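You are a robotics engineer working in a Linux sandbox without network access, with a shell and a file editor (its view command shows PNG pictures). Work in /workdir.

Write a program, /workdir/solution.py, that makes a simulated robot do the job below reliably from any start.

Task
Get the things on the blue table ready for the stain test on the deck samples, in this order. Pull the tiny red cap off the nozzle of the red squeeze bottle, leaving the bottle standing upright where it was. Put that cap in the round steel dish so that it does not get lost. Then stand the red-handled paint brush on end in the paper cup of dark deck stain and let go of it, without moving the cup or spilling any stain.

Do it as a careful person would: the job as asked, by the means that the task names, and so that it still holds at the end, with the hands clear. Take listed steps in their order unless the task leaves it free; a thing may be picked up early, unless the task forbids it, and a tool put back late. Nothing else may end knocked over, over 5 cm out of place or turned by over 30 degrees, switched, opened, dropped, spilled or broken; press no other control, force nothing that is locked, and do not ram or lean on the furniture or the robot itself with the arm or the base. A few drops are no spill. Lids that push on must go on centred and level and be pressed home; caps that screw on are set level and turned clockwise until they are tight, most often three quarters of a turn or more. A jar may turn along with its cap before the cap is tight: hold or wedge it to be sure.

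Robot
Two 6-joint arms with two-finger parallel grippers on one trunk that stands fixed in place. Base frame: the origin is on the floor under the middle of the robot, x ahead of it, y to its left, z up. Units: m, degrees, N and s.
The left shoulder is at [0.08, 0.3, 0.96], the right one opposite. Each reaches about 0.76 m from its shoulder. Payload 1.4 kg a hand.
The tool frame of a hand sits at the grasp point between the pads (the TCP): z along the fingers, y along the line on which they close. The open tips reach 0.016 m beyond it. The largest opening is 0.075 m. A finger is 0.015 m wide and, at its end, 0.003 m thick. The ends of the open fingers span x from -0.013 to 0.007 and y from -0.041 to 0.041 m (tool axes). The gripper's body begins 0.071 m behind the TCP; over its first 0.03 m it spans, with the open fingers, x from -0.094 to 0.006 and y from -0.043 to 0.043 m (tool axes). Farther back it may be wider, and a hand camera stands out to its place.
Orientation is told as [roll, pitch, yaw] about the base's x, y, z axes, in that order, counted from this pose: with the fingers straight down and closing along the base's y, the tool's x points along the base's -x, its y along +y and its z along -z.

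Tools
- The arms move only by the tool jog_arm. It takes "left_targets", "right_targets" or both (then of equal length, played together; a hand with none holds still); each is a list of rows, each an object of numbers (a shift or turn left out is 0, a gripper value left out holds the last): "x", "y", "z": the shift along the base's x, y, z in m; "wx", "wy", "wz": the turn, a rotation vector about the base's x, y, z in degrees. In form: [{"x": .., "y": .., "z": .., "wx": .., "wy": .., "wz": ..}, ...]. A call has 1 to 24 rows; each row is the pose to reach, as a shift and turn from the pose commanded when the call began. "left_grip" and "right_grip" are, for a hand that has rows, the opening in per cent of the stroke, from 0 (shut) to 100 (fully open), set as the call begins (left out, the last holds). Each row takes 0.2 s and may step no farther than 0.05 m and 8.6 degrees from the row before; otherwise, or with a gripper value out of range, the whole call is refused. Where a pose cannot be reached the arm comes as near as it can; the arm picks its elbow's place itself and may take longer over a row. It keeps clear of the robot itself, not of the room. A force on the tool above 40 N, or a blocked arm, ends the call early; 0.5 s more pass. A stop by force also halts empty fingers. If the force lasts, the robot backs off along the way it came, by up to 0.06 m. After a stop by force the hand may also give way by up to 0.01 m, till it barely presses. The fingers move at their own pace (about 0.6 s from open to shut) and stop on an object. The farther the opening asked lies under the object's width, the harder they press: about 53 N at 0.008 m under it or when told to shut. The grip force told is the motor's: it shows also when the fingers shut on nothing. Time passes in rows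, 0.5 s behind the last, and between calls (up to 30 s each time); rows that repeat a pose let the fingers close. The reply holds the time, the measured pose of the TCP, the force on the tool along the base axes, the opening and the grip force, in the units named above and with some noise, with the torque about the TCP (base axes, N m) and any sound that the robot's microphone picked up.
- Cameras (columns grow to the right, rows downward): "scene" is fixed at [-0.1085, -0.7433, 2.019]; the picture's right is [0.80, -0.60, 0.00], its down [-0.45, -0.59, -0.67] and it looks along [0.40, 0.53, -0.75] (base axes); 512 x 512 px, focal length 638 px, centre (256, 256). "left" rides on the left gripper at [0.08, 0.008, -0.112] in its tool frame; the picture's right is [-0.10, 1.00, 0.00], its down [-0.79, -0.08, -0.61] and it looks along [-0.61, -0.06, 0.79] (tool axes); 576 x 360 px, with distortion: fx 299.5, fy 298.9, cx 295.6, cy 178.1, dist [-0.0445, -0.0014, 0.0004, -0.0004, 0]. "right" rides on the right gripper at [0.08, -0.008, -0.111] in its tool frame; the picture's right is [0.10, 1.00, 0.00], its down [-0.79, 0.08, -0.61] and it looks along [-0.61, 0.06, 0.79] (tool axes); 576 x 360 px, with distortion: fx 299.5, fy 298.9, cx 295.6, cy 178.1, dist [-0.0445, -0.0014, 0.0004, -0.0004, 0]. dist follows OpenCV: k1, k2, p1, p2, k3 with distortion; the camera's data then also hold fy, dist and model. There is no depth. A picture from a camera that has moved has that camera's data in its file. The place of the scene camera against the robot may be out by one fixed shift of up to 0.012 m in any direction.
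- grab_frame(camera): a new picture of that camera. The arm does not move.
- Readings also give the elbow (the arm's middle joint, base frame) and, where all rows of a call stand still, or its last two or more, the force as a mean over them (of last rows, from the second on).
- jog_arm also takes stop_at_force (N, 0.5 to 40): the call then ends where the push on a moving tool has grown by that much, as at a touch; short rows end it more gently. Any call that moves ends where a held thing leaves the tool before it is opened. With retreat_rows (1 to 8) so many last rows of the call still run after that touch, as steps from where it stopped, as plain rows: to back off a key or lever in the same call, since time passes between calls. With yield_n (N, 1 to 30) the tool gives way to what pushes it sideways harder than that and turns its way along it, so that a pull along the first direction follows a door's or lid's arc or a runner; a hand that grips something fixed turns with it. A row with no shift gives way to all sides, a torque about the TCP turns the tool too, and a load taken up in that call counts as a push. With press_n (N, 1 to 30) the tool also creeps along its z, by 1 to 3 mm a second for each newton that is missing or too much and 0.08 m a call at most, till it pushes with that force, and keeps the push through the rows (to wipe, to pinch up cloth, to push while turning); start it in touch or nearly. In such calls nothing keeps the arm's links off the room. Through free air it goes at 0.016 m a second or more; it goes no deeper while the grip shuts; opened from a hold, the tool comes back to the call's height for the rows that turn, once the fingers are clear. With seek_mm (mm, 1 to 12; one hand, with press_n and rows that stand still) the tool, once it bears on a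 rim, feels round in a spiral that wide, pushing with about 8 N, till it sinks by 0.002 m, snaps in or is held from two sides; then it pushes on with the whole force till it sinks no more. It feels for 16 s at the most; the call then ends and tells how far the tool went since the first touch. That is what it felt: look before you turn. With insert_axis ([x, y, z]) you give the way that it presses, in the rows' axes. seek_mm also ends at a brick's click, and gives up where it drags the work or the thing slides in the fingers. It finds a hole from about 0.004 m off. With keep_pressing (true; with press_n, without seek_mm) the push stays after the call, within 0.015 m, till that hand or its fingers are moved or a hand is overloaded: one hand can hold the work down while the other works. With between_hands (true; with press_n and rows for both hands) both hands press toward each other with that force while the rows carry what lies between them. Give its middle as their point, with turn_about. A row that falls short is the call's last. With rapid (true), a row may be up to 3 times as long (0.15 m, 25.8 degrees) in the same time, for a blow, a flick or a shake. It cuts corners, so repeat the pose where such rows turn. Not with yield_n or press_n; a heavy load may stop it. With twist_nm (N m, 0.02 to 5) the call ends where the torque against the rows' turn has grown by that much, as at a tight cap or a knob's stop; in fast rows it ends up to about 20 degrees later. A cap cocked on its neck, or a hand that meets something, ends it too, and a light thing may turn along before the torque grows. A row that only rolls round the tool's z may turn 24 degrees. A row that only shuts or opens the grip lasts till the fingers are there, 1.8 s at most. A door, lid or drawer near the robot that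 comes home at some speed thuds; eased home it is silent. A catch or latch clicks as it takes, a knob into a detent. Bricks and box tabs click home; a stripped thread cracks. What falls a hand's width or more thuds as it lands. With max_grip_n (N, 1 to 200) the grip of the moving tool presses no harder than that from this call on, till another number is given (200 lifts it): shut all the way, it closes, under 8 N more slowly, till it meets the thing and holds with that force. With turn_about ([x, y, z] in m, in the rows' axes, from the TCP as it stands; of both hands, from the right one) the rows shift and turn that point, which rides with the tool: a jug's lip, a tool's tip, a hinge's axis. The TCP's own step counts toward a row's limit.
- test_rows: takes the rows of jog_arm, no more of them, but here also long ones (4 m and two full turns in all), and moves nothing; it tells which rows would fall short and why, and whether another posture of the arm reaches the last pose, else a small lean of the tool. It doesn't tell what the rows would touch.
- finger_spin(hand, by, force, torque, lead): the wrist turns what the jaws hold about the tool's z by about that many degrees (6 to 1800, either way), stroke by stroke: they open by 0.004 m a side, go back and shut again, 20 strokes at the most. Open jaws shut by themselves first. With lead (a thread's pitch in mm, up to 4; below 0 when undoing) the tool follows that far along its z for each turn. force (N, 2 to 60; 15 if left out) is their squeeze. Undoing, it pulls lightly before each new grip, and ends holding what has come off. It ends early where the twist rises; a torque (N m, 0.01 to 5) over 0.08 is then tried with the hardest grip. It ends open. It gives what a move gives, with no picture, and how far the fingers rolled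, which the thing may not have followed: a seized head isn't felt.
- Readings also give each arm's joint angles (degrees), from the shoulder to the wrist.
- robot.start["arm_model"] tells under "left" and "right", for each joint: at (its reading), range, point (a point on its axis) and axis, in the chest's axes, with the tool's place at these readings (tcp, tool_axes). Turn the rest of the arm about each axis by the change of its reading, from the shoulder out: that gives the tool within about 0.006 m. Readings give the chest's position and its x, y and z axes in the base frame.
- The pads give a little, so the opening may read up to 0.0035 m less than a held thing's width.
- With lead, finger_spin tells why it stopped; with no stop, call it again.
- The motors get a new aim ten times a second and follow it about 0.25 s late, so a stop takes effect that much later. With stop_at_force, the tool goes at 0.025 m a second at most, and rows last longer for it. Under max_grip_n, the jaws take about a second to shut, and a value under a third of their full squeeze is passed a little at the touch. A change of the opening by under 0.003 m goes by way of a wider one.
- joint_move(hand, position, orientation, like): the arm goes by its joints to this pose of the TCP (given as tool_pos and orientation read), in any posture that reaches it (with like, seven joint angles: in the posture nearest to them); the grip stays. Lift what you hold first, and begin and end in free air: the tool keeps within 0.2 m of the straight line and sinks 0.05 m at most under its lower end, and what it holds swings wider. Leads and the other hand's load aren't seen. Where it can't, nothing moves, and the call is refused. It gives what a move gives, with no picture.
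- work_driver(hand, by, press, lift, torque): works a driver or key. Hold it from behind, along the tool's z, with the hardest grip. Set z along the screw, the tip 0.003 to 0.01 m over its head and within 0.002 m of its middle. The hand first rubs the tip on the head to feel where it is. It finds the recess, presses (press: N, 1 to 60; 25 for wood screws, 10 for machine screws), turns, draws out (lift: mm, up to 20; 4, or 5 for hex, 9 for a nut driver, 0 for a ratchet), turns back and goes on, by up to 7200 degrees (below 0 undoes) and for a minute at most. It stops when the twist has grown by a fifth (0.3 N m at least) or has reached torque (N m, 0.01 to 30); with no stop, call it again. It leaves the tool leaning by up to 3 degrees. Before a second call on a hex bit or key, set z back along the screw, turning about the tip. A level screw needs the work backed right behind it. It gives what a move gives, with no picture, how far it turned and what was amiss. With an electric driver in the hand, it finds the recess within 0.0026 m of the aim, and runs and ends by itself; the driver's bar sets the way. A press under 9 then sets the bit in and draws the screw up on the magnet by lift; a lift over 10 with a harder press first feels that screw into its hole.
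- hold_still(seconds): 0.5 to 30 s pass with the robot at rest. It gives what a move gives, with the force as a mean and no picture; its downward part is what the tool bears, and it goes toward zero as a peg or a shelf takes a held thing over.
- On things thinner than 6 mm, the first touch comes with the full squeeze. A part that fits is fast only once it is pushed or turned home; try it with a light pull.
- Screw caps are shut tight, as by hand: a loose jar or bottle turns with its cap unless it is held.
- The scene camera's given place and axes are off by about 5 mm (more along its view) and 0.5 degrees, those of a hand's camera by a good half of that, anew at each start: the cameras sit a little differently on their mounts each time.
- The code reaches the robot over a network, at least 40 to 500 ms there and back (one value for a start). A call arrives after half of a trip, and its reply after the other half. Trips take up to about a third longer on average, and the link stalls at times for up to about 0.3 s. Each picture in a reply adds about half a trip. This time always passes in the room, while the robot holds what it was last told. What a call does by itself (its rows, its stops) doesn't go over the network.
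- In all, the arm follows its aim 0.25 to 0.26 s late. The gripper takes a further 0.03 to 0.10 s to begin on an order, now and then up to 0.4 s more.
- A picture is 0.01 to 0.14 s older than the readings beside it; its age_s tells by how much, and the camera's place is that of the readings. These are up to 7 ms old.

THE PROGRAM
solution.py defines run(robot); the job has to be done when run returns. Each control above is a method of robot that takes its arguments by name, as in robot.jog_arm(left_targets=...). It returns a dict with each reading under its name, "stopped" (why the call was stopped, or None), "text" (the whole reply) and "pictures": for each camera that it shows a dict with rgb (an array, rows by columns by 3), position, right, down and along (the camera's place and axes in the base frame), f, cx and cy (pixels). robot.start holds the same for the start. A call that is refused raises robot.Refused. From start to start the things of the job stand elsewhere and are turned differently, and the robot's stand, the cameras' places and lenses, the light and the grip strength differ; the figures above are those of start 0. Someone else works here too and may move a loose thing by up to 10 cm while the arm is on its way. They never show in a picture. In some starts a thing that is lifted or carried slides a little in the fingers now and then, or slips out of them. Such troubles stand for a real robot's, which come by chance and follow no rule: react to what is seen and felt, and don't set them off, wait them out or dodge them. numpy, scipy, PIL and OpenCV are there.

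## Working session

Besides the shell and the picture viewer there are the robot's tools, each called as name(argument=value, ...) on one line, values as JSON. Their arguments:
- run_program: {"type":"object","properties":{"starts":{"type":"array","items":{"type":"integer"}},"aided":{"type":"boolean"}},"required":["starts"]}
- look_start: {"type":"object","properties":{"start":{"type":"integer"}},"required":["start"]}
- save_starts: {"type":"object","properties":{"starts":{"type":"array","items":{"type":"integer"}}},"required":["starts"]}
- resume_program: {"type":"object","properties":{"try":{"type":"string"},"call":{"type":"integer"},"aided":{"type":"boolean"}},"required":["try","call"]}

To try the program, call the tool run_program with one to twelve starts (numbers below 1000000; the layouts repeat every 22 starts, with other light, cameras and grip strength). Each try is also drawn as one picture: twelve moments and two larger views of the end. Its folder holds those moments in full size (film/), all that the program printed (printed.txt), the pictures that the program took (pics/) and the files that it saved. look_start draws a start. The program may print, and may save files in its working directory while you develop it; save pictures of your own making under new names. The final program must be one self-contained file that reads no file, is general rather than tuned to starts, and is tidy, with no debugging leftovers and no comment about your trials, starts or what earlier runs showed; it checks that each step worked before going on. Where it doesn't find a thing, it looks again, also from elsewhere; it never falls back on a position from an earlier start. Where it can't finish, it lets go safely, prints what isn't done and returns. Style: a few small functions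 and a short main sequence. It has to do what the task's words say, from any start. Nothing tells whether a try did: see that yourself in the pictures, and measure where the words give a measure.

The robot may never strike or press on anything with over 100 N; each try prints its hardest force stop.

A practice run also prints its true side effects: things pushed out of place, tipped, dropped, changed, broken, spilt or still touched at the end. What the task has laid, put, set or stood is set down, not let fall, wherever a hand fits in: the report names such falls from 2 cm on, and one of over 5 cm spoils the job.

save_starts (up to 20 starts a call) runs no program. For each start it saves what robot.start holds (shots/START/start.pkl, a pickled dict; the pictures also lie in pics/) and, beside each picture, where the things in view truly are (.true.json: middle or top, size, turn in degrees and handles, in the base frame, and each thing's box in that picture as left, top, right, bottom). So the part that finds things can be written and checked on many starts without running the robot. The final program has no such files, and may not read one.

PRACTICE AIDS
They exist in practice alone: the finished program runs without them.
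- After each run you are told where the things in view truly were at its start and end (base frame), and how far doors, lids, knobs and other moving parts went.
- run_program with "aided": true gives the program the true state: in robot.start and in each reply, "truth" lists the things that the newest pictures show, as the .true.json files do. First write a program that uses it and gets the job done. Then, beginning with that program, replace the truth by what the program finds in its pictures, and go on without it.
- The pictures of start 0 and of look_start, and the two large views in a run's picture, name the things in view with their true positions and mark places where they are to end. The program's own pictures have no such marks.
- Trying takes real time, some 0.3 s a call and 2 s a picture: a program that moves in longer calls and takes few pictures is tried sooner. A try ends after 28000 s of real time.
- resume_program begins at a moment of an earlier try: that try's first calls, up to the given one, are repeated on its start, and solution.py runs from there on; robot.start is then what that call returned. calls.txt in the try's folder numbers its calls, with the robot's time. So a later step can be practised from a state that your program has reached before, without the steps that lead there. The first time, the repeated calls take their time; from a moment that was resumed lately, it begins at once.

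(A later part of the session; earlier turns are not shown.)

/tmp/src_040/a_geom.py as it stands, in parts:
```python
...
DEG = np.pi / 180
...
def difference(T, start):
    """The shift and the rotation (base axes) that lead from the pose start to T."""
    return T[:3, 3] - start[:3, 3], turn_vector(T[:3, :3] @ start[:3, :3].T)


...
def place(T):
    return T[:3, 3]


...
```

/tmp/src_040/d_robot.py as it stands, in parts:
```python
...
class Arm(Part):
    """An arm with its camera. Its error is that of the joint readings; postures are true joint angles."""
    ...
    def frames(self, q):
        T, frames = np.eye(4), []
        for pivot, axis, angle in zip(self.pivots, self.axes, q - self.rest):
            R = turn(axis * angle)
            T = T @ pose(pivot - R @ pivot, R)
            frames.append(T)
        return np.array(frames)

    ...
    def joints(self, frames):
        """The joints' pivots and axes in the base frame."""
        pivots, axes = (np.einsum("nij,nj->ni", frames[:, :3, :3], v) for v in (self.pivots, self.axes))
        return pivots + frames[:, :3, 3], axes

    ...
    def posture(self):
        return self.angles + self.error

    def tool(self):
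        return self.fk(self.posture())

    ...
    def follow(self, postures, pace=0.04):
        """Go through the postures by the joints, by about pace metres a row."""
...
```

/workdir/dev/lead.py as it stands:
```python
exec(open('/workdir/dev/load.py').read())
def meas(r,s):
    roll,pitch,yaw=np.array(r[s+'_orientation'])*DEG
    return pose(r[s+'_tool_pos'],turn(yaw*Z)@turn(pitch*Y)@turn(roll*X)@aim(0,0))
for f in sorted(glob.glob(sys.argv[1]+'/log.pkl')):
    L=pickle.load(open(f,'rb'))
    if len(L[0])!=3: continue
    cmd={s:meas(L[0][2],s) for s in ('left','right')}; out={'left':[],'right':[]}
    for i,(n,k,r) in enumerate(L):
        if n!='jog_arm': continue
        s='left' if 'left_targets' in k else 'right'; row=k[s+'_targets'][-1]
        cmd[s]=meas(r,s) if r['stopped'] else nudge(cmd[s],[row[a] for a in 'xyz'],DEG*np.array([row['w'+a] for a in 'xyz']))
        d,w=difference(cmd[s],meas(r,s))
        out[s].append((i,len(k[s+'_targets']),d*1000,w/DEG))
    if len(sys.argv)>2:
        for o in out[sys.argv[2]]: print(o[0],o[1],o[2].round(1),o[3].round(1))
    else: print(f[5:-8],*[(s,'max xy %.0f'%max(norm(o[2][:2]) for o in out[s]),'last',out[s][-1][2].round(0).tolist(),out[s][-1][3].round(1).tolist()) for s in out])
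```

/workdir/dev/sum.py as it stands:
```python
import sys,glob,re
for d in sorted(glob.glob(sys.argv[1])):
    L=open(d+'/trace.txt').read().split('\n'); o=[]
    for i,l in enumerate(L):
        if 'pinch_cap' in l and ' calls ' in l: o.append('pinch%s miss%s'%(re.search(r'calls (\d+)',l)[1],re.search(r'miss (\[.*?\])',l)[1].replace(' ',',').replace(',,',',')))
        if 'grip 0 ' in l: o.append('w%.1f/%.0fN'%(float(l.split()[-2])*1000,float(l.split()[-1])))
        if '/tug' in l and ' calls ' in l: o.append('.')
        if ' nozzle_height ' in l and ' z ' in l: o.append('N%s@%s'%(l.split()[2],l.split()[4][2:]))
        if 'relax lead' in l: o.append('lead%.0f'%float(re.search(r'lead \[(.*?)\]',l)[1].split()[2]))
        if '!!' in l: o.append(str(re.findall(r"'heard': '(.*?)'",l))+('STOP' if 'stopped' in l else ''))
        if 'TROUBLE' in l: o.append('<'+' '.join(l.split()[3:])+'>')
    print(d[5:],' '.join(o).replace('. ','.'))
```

```bash
cd /workdir; python3 dev/lead.py 'runs/042_start143' left | sed -n 8,34p; python3 - <<'EOF'
import pickle
L=pickle.load(open('/workdir/runs/042_start143/log.pkl','rb'))
for i in range(34,49):
    n,k,r=L[i]
    if n=='jog_arm': print(i,r['clock'],r['left_tool_pos'],r['left_orientation'],r['left_joint angles'],r['left_force'],r['left_torque'],r['left_grip_width'],len(k['left_targets']))
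EOF
python3 dev/sum.py 'runs/03[3-8]_*' | cut -c1-220; python3 dev/sum.py 'runs/042_*'
```

```text
25 6 [ 1.7 -1.7 -0.4] [-0.2 -0.5  0. ]
28 6 [ 1.6 -1.6 -1.6] [-0.2 -0.4 -0. ]
31 3 [ 3.2 -1.2 -8.1] [-0.3  0.8 -0.1]
32 1 [ 3.1 -1.4 -8.6] [-0.3  0.9 -0.1]
35 8 [ 1.4 -1.5 -5.3] [-0.   0.4 -0.1]
37 3 [-1.2 -0.8 13.5] [-0.3 -2.  -0.2]
38 1 [-2.4 -0.9 17.8] [-0.4 -2.9 -0.2]
39 1 [-3.9 -0.7 20.9] [-0.5 -3.7 -0.3]
40 1 [-5.5 -1.  24.8] [-0.7 -4.3 -0.2]
41 1 [-6.5 -0.7 28.1] [-0.7 -4.8 -0.1]
42 1 [-7.7 -0.4 32.4] [-0.9 -5.2 -0.1]
43 1 [-8.8 -0.2 36.1] [-1.  -5.7 -0.1]
44 1 [-9.8 -0.  39.6] [-1.  -6.2 -0.2]
45 1 [-10.6   0.4  43. ] [-1.1 -6.5 -0.2]
46 1 [0. 0. 0.] [0. 0. 0.]
47 12 [-6.3  0.1  9.5] [-0.1 -1.  -0. ]
50 24 [-2.8  0.5  1.2] [-0.   0.1  0. ]
51 2 [-3.3  0.   0.4] [ 0.3  0.3 -0.2]
54 9 [ 0.7 -0.6 -8.2] [ 0.4  0.4 -0.3]
55 1 [ 1.5  1.  -7.8] [ 0.5  0.6 -0.2]
56 3 [ 0.7  1.7 -7.7] [ 0.5  0.6 -0.2]
57 4 [ 1.   1.3 -6.7] [ 0.5  0.6 -0.2]
58 9 [1.  0.8 4.3] [-0.3 -0.5 -0.1]
61 17 [ 0.8  0.6 -2.1] [-0.1 -0.3  0.5]
106 4 [ 1.9 -0.1 -2.5] [-0.1  0.   0. ]
107 24 [ 4.4 -3.1 -4.4] [ 0.1  0.1 -0.2]
108 2 [ 3.3 -3.1 -4.6] [ 0.4  0.1 -0.1]
35 75.8 [0.7864, 0.2114, 1.1398] [-168.9, -67.0, 161.9] [6.9, 56.9, 0.0, 50.4, -39.9, 90.7, 4.4] [-2.2, -0.2, 0.7] [0.02, -0.05, -0.03] 0.0069 8
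37 78.2 [0.787, 0.2111, 1.1409] [-168.8, -67.0, 161.8] [6.9, 57.1, 0.0, 49.8, -39.4, 90.8, 4.4] [-5.3, 0.9, -2.3] [0.05, 0.04, -0.01] 0.0069 3
38 79.6 [0.7875, 0.2115, 1.1406] [-168.6, -67.4, 161.7] [6.9, 57.1, 0.0, 49.4, -38.7, 90.8, 4.4] [-16.5, 2.3, -3.4] [-0.03, -0.09, 0.02] 0.0069 1
39 80.9 [0.7878, 0.2112, 1.1414] [-168.7, -67.3, 161.8] [6.9, 57.3, 0.0, 49.2, -38.7, 90.8, 4.4] [-0.7, -0.1, -1.1] [-0.01, 0.02, -0.03] 0.007 1
40 82.1 [0.7879, 0.2117, 1.1415] [-169.1, -67.2, 161.9] [6.7, 57.3, 0.0, 49.1, -38.8, 90.4, 4.4] [1.3, -0.1, -0.3] [0.01, 0.15, 0.01] 0.0069 1
41 83.4 [0.7874, 0.2111, 1.1422] [-168.9, -67.0, 161.9] [6.9, 57.3, 0.0, 49.2, -39.0, 90.7, 4.4] [10.8, -2.1, 1.4] [0.08, 0.2, -0.02] 0.007 1
42 84.6 [0.7875, 0.2112, 1.1418] [-169.2, -67.0, 162.1] [6.9, 57.3, 0.0, 49.3, -39.1, 90.7, 4.3] [-1.3, 0.0, 0.0] [0.03, 0.15, 0.01] 0.007 1
43 85.8 [0.7874, 0.2112, 1.1421] [-169.1, -67.0, 162.1] [6.9, 57.3, 0.0, 49.3, -39.1, 90.7, 4.3] [-2.0, -0.4, -2.2] [0.03, 0.06, -0.01] 0.0074 1
44 87.1 [0.7873, 0.2112, 1.1425] [-168.8, -67.0, 161.9] [6.9, 57.2, 0.0, 49.2, -39.1, 90.8, 4.4] [1.1, -0.7, -1.0] [0.11, 0.06, -0.01] 0.0074 1
45 88.3 [0.7871, 0.211, 1.1431] [-169.0, -66.9, 162.0] [6.9, 57.2, 0.0, 49.2, -39.0, 90.8, 4.3] [7.0, -1.6, -2.5] [0.05, 0.07, 0.02] 0.0074 1
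46 90.1 [0.7878, 0.2124, 1.1405] [-169.0, -67.2, 162.0] [6.7, 57.4, 0.0, 49.2, -38.9, 90.6, 4.3] [2.2, -0.8, 0.0] [0.04, 0.03, 0.0] 0.0074 1
47 93.5 [0.7297, 0.2199, 1.2982] [-173.3, -54.4, 165.8] [6.7, 44.5, 0.0, 48.5, -38.4, 90.6, 4.4] [3.3, 0.2, 0.0] [0.0, -0.03, -0.01] 0.0074 12
033_start79 pinch1 miss[-0.5,-1.3,-0.2] w6.8/34N .........['pop'] .w23.9/52N
033_start80 pinch1 miss[,1.5,0.2,-0.6] w6.9/38N .['pop'] .['snap'] ..............<the cap did not come off> pinch5 miss[-0.2,-0.4,-1.1] w6.6/36N ...['pop'] ..w23.5/58N w24.0/58N
033_start81 pinch1 miss[-0.6,-0.6,-0.5] w7.4/33N .........['pop'] .w23.8/50N w24.6/50N
033_start82 pinch3 miss[,0.2,-0.2,-1.2] w7.2/34N .['pop'] ...w24.0/52N
033_start83 pinch3 miss[,0.4,-0.1,-0.9] w7.0/35N ...['pop'] ..w24.4/52N
033_start84 pinch2 miss[-0.1,0.2,0.7] w6.7/37N ...['pop'] .['snap'] ...........['pop'] .<the cap did not come off> pinch0 miss[-0.9,-0.3,-0.8] w7.3/38N ....<the cap did not come off> pinch1 miss[-0.9,-0.4,-1.3] w7.5/27N 
033_start85 pinch0 miss[-0.2,-0.8,-1.6] w6.7/35N ['pop'] ....w24.0/55N w24.2/55N
033_start86 pinch2 miss[-0.5,-0.4,-0.1] w7.1/37N .['pop'] ...w23.8/56N w24.2/56N
033_start87 pinch7 miss[0.1,0.1,0.3] w7.1/38N ..['pop'] ..w23.8/58N
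033_start88 pinch1 miss[,0.1,-0.8,0.3] w7.4/34N ..['pop'] ...w24.2/53N []STOP <the right arm was stopped: stopped in row 14 (right hand): the arm was blocked; the commanded pose is now the measured one> []STOP <the right
033_start90 pinch5 miss[,0.5,0.3,-5.5] w7.6/34N .['pop'] ..w23.7/57N
042_start135 pinch2 miss[0.2,0.3,0.2] w7.3/30N N-8.0@21.2 ['pop'] .N-22.1@35.2 .lead-6 w23.4/51N lead-14
042_start136 pinch4 miss[,0.3,0.2,-1.6] w6.8/36N N-8.7@21.6 ['pop'] .N-24.4@38.8 .lead-4 <the brush has been moved> w23.1/58N lead-3 w23.9/57N lead-8
042_start143 pinch0 miss[,0.9,-0.2,0.5] w6.9/38N N-7.1@18.3 .........[]STOP <the left arm was stopped: stopped in row 1 (left hand): the arm was blocked; the commanded pose is now the measured one> ['pop'] lead-8 w23.4/58N lead-2 w23.4/58N lead-4
042_start2007 pinch1 miss[-1.3,-0.7,-0.5] w7.2/35N N-7.8@20.7 .['pop'] .N-13.1@26.9 .lead-5 w23.7/56N lead-19Traceback (most recent call last):
  File "/workdir/dev/sum.py", line 3, in <module>
    L=open(d+'/trace.txt').read().split('\n'); o=[]
      ~~~~^^^^^^^^^^^^^^^^
FileNotFoundError: [Errno 2] No such file or directory: 'runs/034_start84/trace.txt'
```

```bash
cd /workdir; for d in 040_start128 041_start2007 041_start143; do echo $d; sed -n 20,85p runs/$d/calls.txt | awk '{printf "%s:%.1f%s ",$1,$2-p,substr($4,1,1); p=$2}'; echo; ls runs/$d/pics/*.png | sed 's#.*/##; s/.png//' | sed -n 13,45p | tr '\n' ' '; echo; done; cat dev/exp_lib.py | head -50
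```

```text
040_start128
20:37.7g 21:3.1j 22:3.9j 23:0.1g 24:0.2g 25:2.2j 26:0.2g 27:0.1g 28:2.1j 29:0.1g 30:0.3g 31:1.4j 32:0.8j 33:0.2g 34:0.2g 35:1.0j 36:4.6j 37:0.2g 38:1.3j 39:0.2g 40:1.9j 41:0.2g 42:1.7j 43:3.1j 44:4.6j 45:0.1g 46:2.9j 47:3.6j 48:0.2g 49:0.2g 50:2.6j 51:0.2g 52:0.2g 53:2.0j 54:0.1g 55:0.2g 56:1.3j 57:0.8j 58:0.1g 59:0.2g 60:1.0j 61:0.9j 62:1.0j 63:0.9j 64:0.9j 65:0.9j 66:4.6j 67:0.2g 68:1.3j 69:0.1g 70:1.2j 71:1.2j 72:3.1j 73:0.1g 74:0.2g 75:0.3g 76:3.4j 77:0.1g 78:0.2g 79:2.6j 80:0.8j 81:1.2j 82:1.7j 83:2.4j 84:0.1g 85:0.3g 
025_scene 029_left 030_scene 032_left 033_scene 035_left 036_scene 039_left 040_scene 044_left 046_left 048_left 054_scene 058_left 059_scene 061_left 062_scene 064_left 065_scene 068_left 069_scene 078_left 081_left 086_left 087_scene 088_scene 090_left 091_scene 098_left 099_scene 101_scene 102_scene 105_right 
041_start2007
20:46.1g 21:3.2j 22:4.5j 23:0.3g 24:0.7g 25:2.5j 26:0.3g 27:0.6g 28:2.3j 29:1.1j 30:0.3g 31:0.6g 32:1.5j 33:0.4g 34:0.5g 35:1.4j 36:1.0j 37:4.9j 38:0.3g 39:1.7j 40:1.1j 41:1.1j 42:1.0j 43:1.1j 44:1.0j 45:1.2j 46:1.1j 47:1.0j 48:1.1j 49:1.1j 50:0.3g 51:2.3j 52:0.4g 53:2.5j 54:3.3j 55:5.6j 56:0.4g 57:2.9j 58:4.5j 59:0.3g 60:0.6g 61:2.3j 62:1.0j 63:0.4g 64:0.5g 65:2.4j 66:0.3g 67:0.5g 68:1.6j 69:1.1j 70:0.3g 71:0.5g 72:1.4j 73:5.0j 74:0.4g 75:1.8j 76:0.3g 77:1.5j 78:1.5j 79:3.2j 80:0.4g 81:0.5g 82:0.7g 83:3.8j 84:0.4g 85:0.5g 
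025_scene 029_left 030_scene 032_left 033_scene 036_left 037_scene 039_left 040_scene 045_left 059_left 061_left 068_scene 072_left 073_scene 076_left 077_scene 079_left 080_scene 083_left 084_scene 088_left 090_left 095_left 096_scene 097_scene 099_left 100_scene 107_left 108_scene 110_scene 111_scene 114_right 
041_start143
20:48.3g 21:3.9j 22:4.7j 23:0.5g 24:0.8g 25:2.6j 26:0.5g 27:0.7g 28:2.7j 29:0.5g 30:0.8g 31:2.0j 32:1.3j 33:0.6g 34:0.8g 35:5.4j 36:0.5g 37:2.1j 38:1.1j 39:1.3j 40:1.2j 41:1.2j 42:1.2j 43:1.6j 44:1.3j 45:1.3j 46:1.5j 47:1.2j 48:1.2j 49:1.2j 50:1.7j 51:3.4j 52:0.6g 53:0.8g 54:6.4j 55:1.4j 56:0.5g 57:0.7g 58:3.2j 59:1.2j 60:1.7j 61:2.2j 62:2.0j 63:2.8j 64:0.4g 65:0.7g 66:4.8j 67:0.6g 68:0.7g 69:8.0j 70:4.4j 71:0.5g 72:0.8g 73:2.7j 74:0.5g 75:0.8g 76:1.8j 77:1.3j 78:1.2j 79:0.6g 80:0.8g 81:1.8j 82:1.4j 83:1.3j 84:2.0j 85:2.6j 
025_scene 029_left 030_scene 032_left 033_scene 035_left 036_scene 039_left 040_scene 043_left 063_scene 064_scene 068_left 069_scene 078_left 079_scene 081_scene 082_scene 086_right 087_scene 089_right 090_scene 094_right 095_scene 112_scene 115_right 116_scene 118_right 119_scene 122_right 123_scene 128_scene 135_left 
import pickle
np.set_printoptions(precision=4,suppress=True,linewidth=160)
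LOG=[]
IX=[0,1,3,4,5,6]
class Arm:
    def __init__(s,robot,side):
        s.robot,s.side=robot,side; s.kin=Kin(robot.start,side); s.take(robot.start)
    def take(s,r):
        s.r=r; g=lambda k: np.array(r[s.side+'_'+k])
        s.p,s.R,s.q,s.F,s.w=g('tool_pos'),ori2R(g('orientation')),np.radians(g('joint angles')[IX]),g('force'),float(g('grip_width'))
    def jog(s,poses,grip=None,tag='',**kw):
        bp,bR=s.p,s.R
        for k in range(0,len(poses),24):
            rows=[dict(zip(('x','y','z','wx','wy','wz'),map(float,np.r_[p-bp,Rot.from_matrix(R@bR.T).as_rotvec(degrees=True)]))) for p,R in poses[k:k+24]]
            a={s.side+'_targets':rows}
            if grip is not None: a[s.side+'_grip']=grip
            r=s.robot.jog_arm(**a,**kw); s.take(r); bp,bR=poses[k:k+24][-1]
            short=[v for kk,v in r.items() if 'reach' in kk]
            print(f"{tag} t={r['clock']} {s.side[0]} at {s.p} err {(1000*(s.p-bp)).round(1)} rot {Rot.from_matrix(s.R@bR.T).as_rotvec(degrees=True).round(1)} F {s.F} w {s.w} gf {r[s.side+'_grip_force']} {r['stopped'] or ''} {short or ''} {r.get('heard','')}")
            LOG.append((tag,r))
            if r['stopped'] or short: break
        return r
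    def line(s,p,R=None,step=0.03,hold=0,**kw):
        R=s.R if R is None else R; p=np.array(p,float)
        w=Rot.from_matrix(R@s.R.T).as_rotvec()
        n=int(max(1,np.ceil(np.linalg.norm(p-s.p)/step),np.ceil(np.degrees(np.linalg.norm(w))/8)))
        return s.jog([(s.p+(p-s.p)*t,rv(w*t)@s.R) for t in list(np.arange(1,n+1)/n)+[1]*hold],**kw)
    def joints(s,q,**kw):
        n=1
        while True:
            P=[s.kin.fk(s.q+(q-s.q)*t) for t in np.linspace(0,1,n+1)]
            if all(np.linalg.norm(a[0]-b[0])<.04 and np.linalg.norm(Rot.from_matrix(a[1]@b[1].T).as_rotvec(degrees=True))<7.5 for a,b in zip(P,P[1:])): break
            n+=1
        return s.jog(P[1:],**kw)
    def go(s,p,R,**kw):
        q,e=s.kin.ik(np.array(p),R,s.q); assert e<2e-3,(p,e)
        return s.joints(q,**kw)
    def grip(s,g,n=4,**kw): return s.line(s.p,hold=n-1,grip=g,**kw)
    def look(s,tag='',cam=None):
        r=s.robot.grab_frame(camera=cam or s.side); LOG.append((tag,dict(r,arm=s.r))); return r
def thing(r,name):
    for t in r['truth']:
        if t['name'].startswith(name): return t
def dump(): pickle.dump(LOG,open('log.pkl','wb'))
```

```bash
cd /workdir; python3 - <<'EOF'
import cv2,numpy as np
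fs=[f'runs/040_start128/pics/{n}_left.png' for n in ('039','044','046','048','078','081')]+[f'runs/041_start2007/pics/{n}_left.png' for n in ('039','045','059','061','088','090')]
T=[]
for f in fs:
    a=cv2.resize(cv2.imread(f)[70:210,235:355],None,fx=2.1,fy=2.1,interpolation=cv2.INTER_CUBIC); cv2.putText(a,f[13:18]+f[-13:-9],(3,14),0,.5,(0,255,255),1); T.append(a)
cv2.imwrite('dev/s.png',np.vstack([np.hstack(T[:6]),np.hstack(T[6:])]))
EOF
for f in runs/040_start128/pics/{044,046,048}_left.json runs/041_start2007/pics/{045,059,061}_left.json; do cut -c1-150 $f; echo; done
```

```text
{"position": [0.5495, 0.1495, 1.0496], "right": [0.2973, 0.952, 0.0739], "down": [-0.6255, 0.1356, 0.7683], "along": [0.7214, -0.2747, 0.6357], "f": 2

{"position": [0.5483, 0.1507, 1.0523], "right": [0.2974, 0.9519, 0.075], "down": [-0.6135, 0.1302, 0.7789], "along": [0.7316, -0.2776, 0.6227], "f": 2

{"position": [0.5483, 0.1515, 1.0519], "right": [0.2964, 0.9519, 0.0771], "down": [-0.612, 0.1273, 0.7806], "along": [0.7333, -0.2786, 0.6203], "f": 2

{"position": [0.5133, 0.0487, 1.0463], "right": [0.5219, 0.8472, 0.0996], "down": [-0.5715, 0.2606, 0.7781], "along": [0.6332, -0.463, 0.6202], "f": 2

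{"position": [0.5151, 0.0482, 1.0514], "right": [0.521, 0.8474, 0.102], "down": [-0.578, 0.2623, 0.7727], "along": [0.6281, -0.4617, 0.6264], "f": 299

{"position": [0.5142, 0.0484, 1.0479], "right": [0.5217, 0.8471, 0.1006], "down": [-0.5671, 0.2563, 0.7827], "along": [0.6374, -0.4654, 0.6141], "f": 
```

View /workdir/dev/s.png

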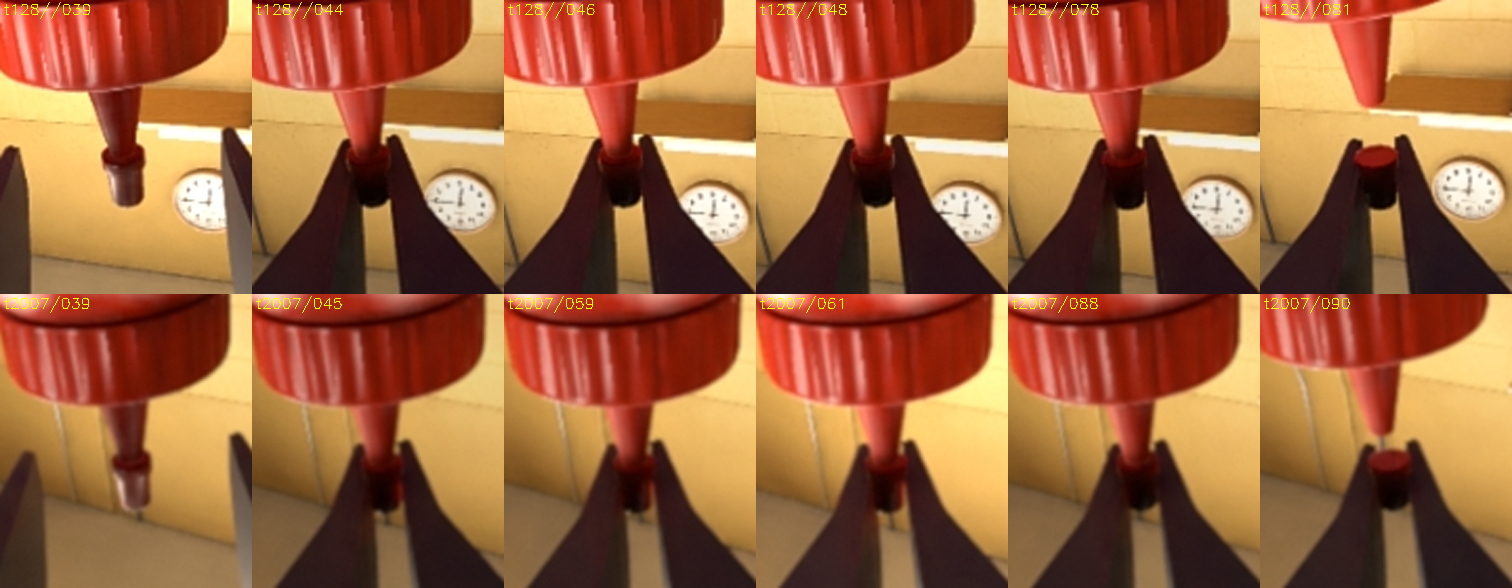

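```bash
cd /workdir; cat > dev/probe_pull.py <<'EOF'

def run(robot):
    np.set_printoptions(precision=1, suppress=True, linewidth=200)
    s = robot.start
    side = min(("left", "right"), key=lambda k: s[k + "_grip_width"])
    robot.start = dict(s, pictures=robot.grab_frame(camera=side)["pictures"])
    arm = Arm(robot, side)
    start = arm.tool()
    for step in STEPS:
        risen = (place(arm.tool()) - place(start))[2]
        if risen < 0.006 and not arm.heard.endswith("snap"):
            pivots, axes = arm.joints(arm.frames(arm.posture()))
            lever = np.cross(axes, place(arm.tool()) - pivots)[:, 2]
            try:
                arm.follow([arm.posture() + step * lever / (lever @ lever)], 0.01)
            except Trouble as t:
                print(t); break
            d = difference(arm.tool(), start); l = difference(arm.command, arm.tool())
            print("moved", d[0] * 1000, d[1] / DEG, "lead", l[0] * 1000, l[1] / DEG, arm.heard, arm.width)
    robot.grab_frame(camera=side)
EOF
(cat src/a_geom.py src/b_shapes.py src/c_vision.py src/d_robot.py; echo 'STEPS=[0.02]+[0.004]*16'; cat dev/probe_pull.py) > solution.py
```

```text
(no output)
```

resume_program(try="runs/042_start143", call=36)

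```text
start 143: the program ran to its end; ended at 82 s after 5 calls; force stops 0; side effects: ketchup/cap is still touched; picture: runs/051_start143/film.png
truly, at the start (base frame, m): red squeeze bottle middle [0.801, 0.212, 1.006], turned -88.0 degrees; nozzle cap middle [0.801, 0.212, 1.119], turned -88.0 degrees; steel parts dish middle [0.42, 0.071, 0.921], turned -146.0 degrees; paint brush middle [0.508, -0.166, 0.908], turned -144.0 degrees; stain cup top [0.697, -0.241, 0.905], turned -149.0 degrees; cup of deck stain middle [0.697, -0.241, 0.956], turned -149.0 degrees
truly, at the end (base frame, m): red squeeze bottle middle [0.801, 0.212, 1.006], turned -88.0 degrees; nozzle cap middle [0.8, 0.212, 1.127], turned -86.0 degrees; steel parts dish middle [0.42, 0.071, 0.921], turned -146.0 degrees; paint brush middle [0.508, -0.166, 0.908], turned -144.0 degrees; stain cup top [0.697, -0.241, 0.905], turned -149.0 degrees; red can cap middle [0.858, 0.112, 1.082], turned -165.0 degrees; drill chuck middle [0.959, 0.245, 1.108], turned to 0.0 degrees (shut 0.0, open 360.0); drill clutch ring middle [0.967, 0.206, 1.108], turned to 210.0 degrees (shut 0.0, open 330.0); spray paint can middle [0.858, 0.112, 0.991], turned -165.0 degrees; cordless drill middle [0.976, 0.162, 1.044], turned -78.0 degrees; plastic deck sample middle [0.927, -0.162, 0.988], turned -89.0 degrees
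truly, parts that move: drill clutch ring turns from 0 (shut) to 330 (open) degrees: 210 at the start, 210 to 210 on the way, 210 at the end; drill chuck turns from 0 (shut) to 360 (open) degrees: 0 at the start, 0 to 0 on the way, 0 at the end
moved [-0.7  0.   3.6] [-0.1 -0.7  0. ] lead [-3.5  0.5 16.3] [-0.2 -1.3 -0. ] pop 0.007
moved [-0.9 -0.1  4.4] [-0.  -0.7  0. ] lead [-4.1  0.7 19.5] [-0.3 -1.7 -0. ] pop 0.007
moved [-1.5 -0.2  8.2] [-0.1 -1.2 -0. ] lead [-4.3  0.9 19.7] [-0.2 -1.6  0. ] pop 0.007
```

resume_program(try="runs/041_start143", call=36)

```text
start 143: the program ran to its end; ended at 89 s after 10 calls; force stops 0; side effects: ketchup/cap is still touched; picture: runs/052_start143/film.png
truly, at the start (base frame, m): red squeeze bottle middle [0.801, 0.212, 1.006], turned -88.0 degrees; nozzle cap middle [0.801, 0.212, 1.119], turned -88.0 degrees; steel parts dish middle [0.42, 0.071, 0.921], turned -146.0 degrees; paint brush middle [0.508, -0.166, 0.908], turned -144.0 degrees; stain cup top [0.697, -0.241, 0.905], turned -149.0 degrees; cup of deck stain middle [0.697, -0.241, 0.956], turned -149.0 degrees
truly, at the end (base frame, m): red squeeze bottle middle [0.801, 0.212, 1.006], turned -89.0 degrees; nozzle cap middle [0.799, 0.212, 1.141], turned -89.0 degrees; steel parts dish middle [0.42, 0.071, 0.921], turned -146.0 degrees; paint brush middle [0.508, -0.166, 0.908], turned -144.0 degrees; stain cup top [0.697, -0.241, 0.905], turned -149.0 degrees; red can cap middle [0.858, 0.112, 1.082], turned -165.0 degrees; drill clutch ring middle [0.967, 0.206, 1.108], turned to 210.0 degrees (shut 0.0, open 330.0); spray paint can middle [0.858, 0.112, 0.991], turned -165.0 degrees; cordless drill middle [0.976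, 0.162, 1.044], turned -78.0 degrees; plastic deck sample middle [0.927, -0.162, 0.988], turned -89.0 degrees
truly, parts that move: drill clutch ring turns from 0 (shut) to 330 (open) degrees: 210 at the start, 210 to 210 on the way, 210 at the end; drill chuck turns from 0 (shut) to 360 (open) degrees: 0 at the start, 0 to 0 on the way, 0 at the end
moved [-0.3 -0.9  1.3] [-0.1 -0.1 -0.1] lead [-3.9  1.4 18.6] [-0.2 -2.   0.1]  0.0069
moved [-0.1 -0.2  1.6] [-0.1 -0.2 -0. ] lead [-5.   0.8 22.3] [-0.2 -2.3  0. ]  0.0069
moved [-0.1 -0.3  1.7] [-0.1 -0.1 -0. ] lead [-5.8  1.  26.2] [-0.2 -2.8  0. ]  0.0069
moved [-0.2 -0.5  1.6] [-0.1  0.1 -0. ] lead [-6.5  1.3 30.3] [-0.3 -3.4  0. ]  0.0069
moved [-0.2  0.   2.1] [-0.1  0.1 -0. ] lead [-7.3  0.9 33.8] [-0.4 -3.8  0. ]  0.0069
moved [-0.2  0.4  1.7] [-0.1  0.2 -0. ] lead [-8.1  0.6 38.2] [-0.4 -4.3  0. ]  0.0069
moved [0.3 0.1 2.4] [-0.   0.7 -0. ] lead [-9.4  1.  41.5] [-0.5 -5.2  0. ]  0.0069
moved [-2.3  0.4 22. ] [-0.4 -2.1 -0. ] lead [-7.6  0.8 25.9] [-0.2 -2.8  0. ] pop 0.0069
```

resume_program(try="runs/041_start2007", call=38)

```text
start 2007: the program ran to its end; ended at 89 s after 16 calls; force stops 0; side effects: ketchup/cap is still touched; picture: runs/053_start2007/film.png
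truly, at the start (base frame, m): red squeeze bottle middle [0.604, -0.018, 1.006], turned -77.0 degrees; nozzle cap middle [0.604, -0.018, 1.119], turned -77.0 degrees; steel parts dish middle [0.44, 0.014, 0.921], turned -155.0 degrees; paint brush middle [0.495, -0.246, 0.908], turned -138.0 degrees; stain cup top [0.526, -0.417, 0.905], turned -127.0 degrees; cup of deck stain middle [0.526, -0.417, 0.956], turned -127.0 degrees
truly, at the end (base frame, m): red squeeze bottle middle [0.602, -0.015, 1.01], turned -77.0 degrees; nozzle cap middle [0.603, -0.019, 1.123], turned -75.0 degrees; steel parts dish middle [0.44, 0.014, 0.921], turned -155.0 degrees; paint brush middle [0.495, -0.246, 0.908], turned -138.0 degrees; stain cup top [0.526, -0.417, 0.905], turned -127.0 degrees; red can cap middle [0.808, 0.012, 1.082], turned -165.0 degrees; spray paint can middle [0.808, 0.012, 0.991], turned -165.0 degrees; drill clutch ring middle [0.917, 0.106, 1.108], turned to 210.0 degrees (shut 0.0, open 330.0); cordless drill middle [0.926, 0.062, 1.044], turned -78.0 degrees; drill chuck middle [0.909, 0.145, 1.108], turned to 0.0 degrees (shut 0.0, open 360.0); plastic deck sample middle [0.877, -0.262, 0.988], turned -89.0 degrees; cup of deck stain middle [0.526, -0.417, 0.956], turned -127.0 degrees
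truly, parts that move: drill clutch ring turns from 0 (shut) to 330 (open) degrees: 210 at the start, 210 to 210 on the way, 210 at the end; drill chuck turns from 0 (shut) to 360 (open) degrees: 0 at the start, 0 to 0 on the way, 0 at the end
moved [-0.  -0.2  1.1] [0.  0.1 0.1] lead [-1.8  1.2 18.9] [-1.1 -2.1 -0.1]  0.0071
moved [-0.2 -0.2  1.5] [0.1 0.2 0.1] lead [-1.9  1.4 22.5] [-1.5 -2.6 -0.1]  0.0071
moved [0.  0.2 1.5] [0.1 0.3 0.2] lead [-2.4  1.2 26.5] [-1.7 -3.1 -0.2]  0.0071
moved [0.3 0.3 1.6] [ 0.1  0.3 -0.1] lead [-3.1  1.3 30.4] [-2.  -3.5  0.1]  0.0071
moved [0.2 0.2 1.8] [ 0.1  0.4 -0. ] lead [-3.3  1.6 34.2] [-2.2 -4.   0. ]  0.0071
moved [0.3 0.7 1.8] [0.3 0.7 0.1] lead [-3.7  1.2 38.2] [-2.6 -4.7 -0.1]  0.0071
moved [-0.1  0.2  2.1] [0.3 0.7 0.1] lead [-3.6  1.9 41.9] [-2.8 -5.1 -0.1]  0.0071
moved [-0.5  0.2  2.3] [ 0.3  0.7 -0. ] lead [-3.5  2.1 45.7] [-3.1 -5.5  0. ]  0.0071
moved [-0.6  0.2  2.7] [ 0.3  0.8 -0.1] lead [-3.8  2.3 49.3] [-3.3 -6.   0.1]  0.0071
moved [-0.5  0.4  2.6] [ 0.5  1.1 -0. ] lead [-4.2  2.3 53.4] [-3.7 -6.7  0. ]  0.0071
moved [-0.9 -0.2  3.4] [ 0.6  1.3 -0. ] lead [-4.1  3.1 56.6] [-4.  -7.3  0. ]  0.0071
moved [-0.6  0.7  3.5] [ 0.7  1.5 -0. ] lead [-4.7  2.3 60.5] [-4.4 -7.9  0. ]  0.0071
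moved [-0.1  0.3  5.5] [0.6 1.3 0. ] lead [-5.5  2.9 62.5] [-4.5 -8.   0. ]  0.0071
moved [0.4 1.  6.4] [0.5 1.1 0.1] lead [-6.4  2.4 65.6] [-4.6 -8.3 -0.1]  0.0071
```

resume_program(try="runs/040_start128", call=37)

```text
start 128: the program ran to its end; ended at 60 s after 3 calls; force stops 0; side effects: ketchup/cap is still touched; picture: runs/054_start128/film.png
truly, at the start (base frame, m): red squeeze bottle middle [0.659, 0.111, 1.006], turned -74.0 degrees; nozzle cap middle [0.659, 0.111, 1.119], turned -74.0 degrees; steel parts dish middle [0.364, 0.124, 0.921], turned 97.0 degrees; paint brush middle [0.426, -0.161, 0.908], turned -163.0 degrees
truly, at the end (base frame, m): red squeeze bottle middle [0.659, 0.111, 1.007], turned -74.0 degrees; nozzle cap middle [0.659, 0.11, 1.119], turned -75.0 degrees; steel parts dish middle [0.364, 0.124, 0.921], turned 97.0 degrees; paint brush middle [0.426, -0.161, 0.908], turned -163.0 degrees; red can cap middle [0.808, 0.062, 1.082], turned -165.0 degrees; spray paint can middle [0.808, 0.062, 0.991], turned -165.0 degrees; drill clutch ring middle [0.917, 0.156, 1.108], turned to 210.0 degrees (shut 0.0, open 330.0); drill chuck middle [0.909, 0.195, 1.108], turned to 0.0 degrees (shut 0.0, open 360.0); cordless drill middle [0.926, 0.112, 1.044], turned -78.0 degrees; black battery pack middle [0.923, 0.129, 0.925], turned -78.0 degrees; cup of deck stain middle [0.641, -0.239, 0.956], turned 68.0 degrees; plastic deck sample middle [0.877, -0.212, 0.988], turned -89.0 degrees
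truly, parts that move: drill chuck turns from 0 (shut) to 360 (open) degrees: 0 at the start, 0 to 0 on the way, 0 at the end; drill clutch ring turns from 0 (shut) to 330 (open) degrees: 210 at the start, 210 to 210 on the way, 210 at the end
moved [0.  0.8 1.1] [ 0.2  0.6 -0.1] lead [-2.1 -0.1 18.9] [-0.9 -2.8  0.1] snap 0.0071
```

View /workdir/runs/041_start136/film.png

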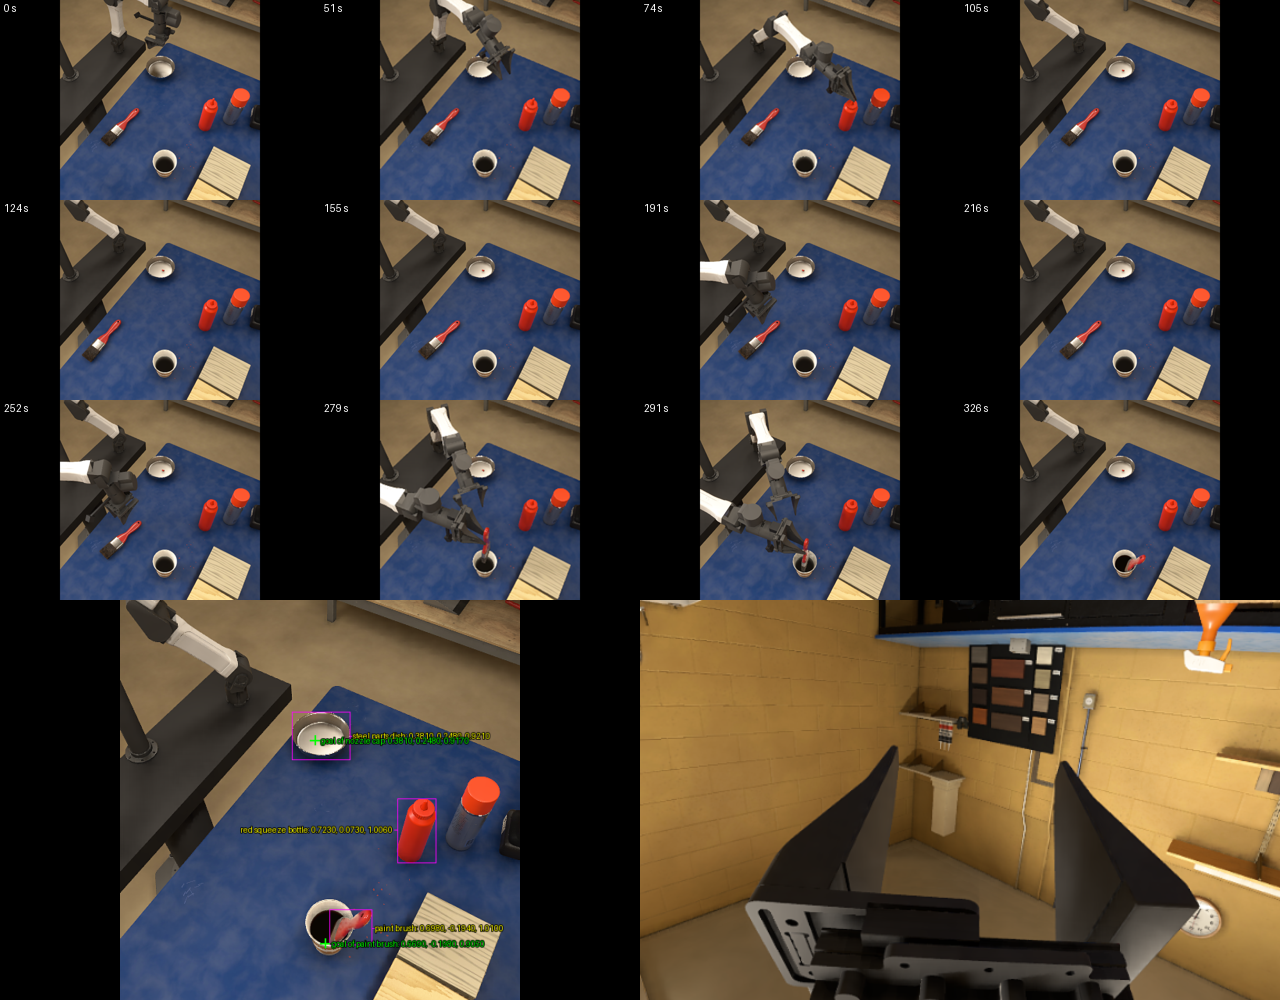

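```bash
cd /workdir; sed -n 60,205p runs/041_start136/calls.txt | awk '{printf "%s:%.0f%s ",$1,$2,substr($4,1,1); p=$2}'; echo; ls runs/041_start136/pics/*.png | sed 's#.*/##; s/.png//' | sed -n 28,200p | tr '\n' ' '; python3 dev/check.py 'runs/041_*' "$(cat dev/dishes.json)"
```

```text
60:100j 61:100g 62:100g 63:104j 64:104g 65:105g 66:107j 67:112j 68:112g 69:113g 70:115j 71:115g 72:116g 73:119j 74:124j 75:124g 76:124g 77:127j 78:132j 79:132g 80:133g 81:135j 82:135g 83:136g 84:137j 85:138j 86:139g 87:139g 88:141j 89:143j 90:145j 91:145g 92:148j 93:150j 94:154j 95:154g 96:155g 97:155g 98:156g 99:160j 100:160g 101:162j 102:162g 103:165j 104:165g 105:170j 106:173j 107:173g 108:175j 109:176g 110:178j 111:179g 112:183j 113:186j 114:190j 115:191g 116:191g 117:194j 118:194g 119:194g 120:196j 121:197g 122:197g 123:199j 124:200j 125:201j 126:202j 127:203j 128:204j 129:206j 130:208j 131:210j 132:214j 133:215g 134:215g 135:216g 136:216g 137:220j 138:220g 139:223j 140:223g 141:226j 142:226g 143:230j 144:233j 145:234g 146:236j 147:236g 148:239j 149:239g 150:243j 151:246j 152:251j 153:252g 154:252g 155:254j 156:255g 157:255g 158:257j 159:257g 160:258g 161:259j 162:261j 163:263j 164:264g 165:270j 166:272j 167:274j 168:279j 169:281j 170:281g 171:281g 172:282g 173:284j 174:284g 175:285g 176:285g 177:288j 178:289j 179:290j 180:290g 181:291g 182:291g 183:294j 184:295j 185:296j 186:297j 187:298j 188:299j 189:299g 190:300g 191:300g 192:303j 193:304j 194:305j 195:305g 196:306g 197:306g 198:308j 199:310j 200:312j 201:317j 202:317g 203:318g 204:324j 205:325j 
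064_scene 071_left 072_scene 074_scene 075_scene 079_right 080_scene 082_right 083_scene 087_scene 088_scene 092_right 093_scene 095_right 096_scene 099_right 100_scene 104_scene 109_scene 110_scene 111_scene 112_scene 114_left 116_left 119_left 122_right 125_right 127_right 132_right 133_scene 135_right 136_scene 138_right 139_scene 151_scene 152_scene 153_scene 154_scene 156_left 158_left 160_left 164_right 166_right 168_right 173_right 174_scene 176_right 177_scene 179_right 180_scene 184_scene 191_left 192_scene 193_right 195_left 196_scene 197_right 201_left 202_scene 203_right 210_left 211_scene 212_right 216_left 217_scene 218_right 223_left 224_scene 
```

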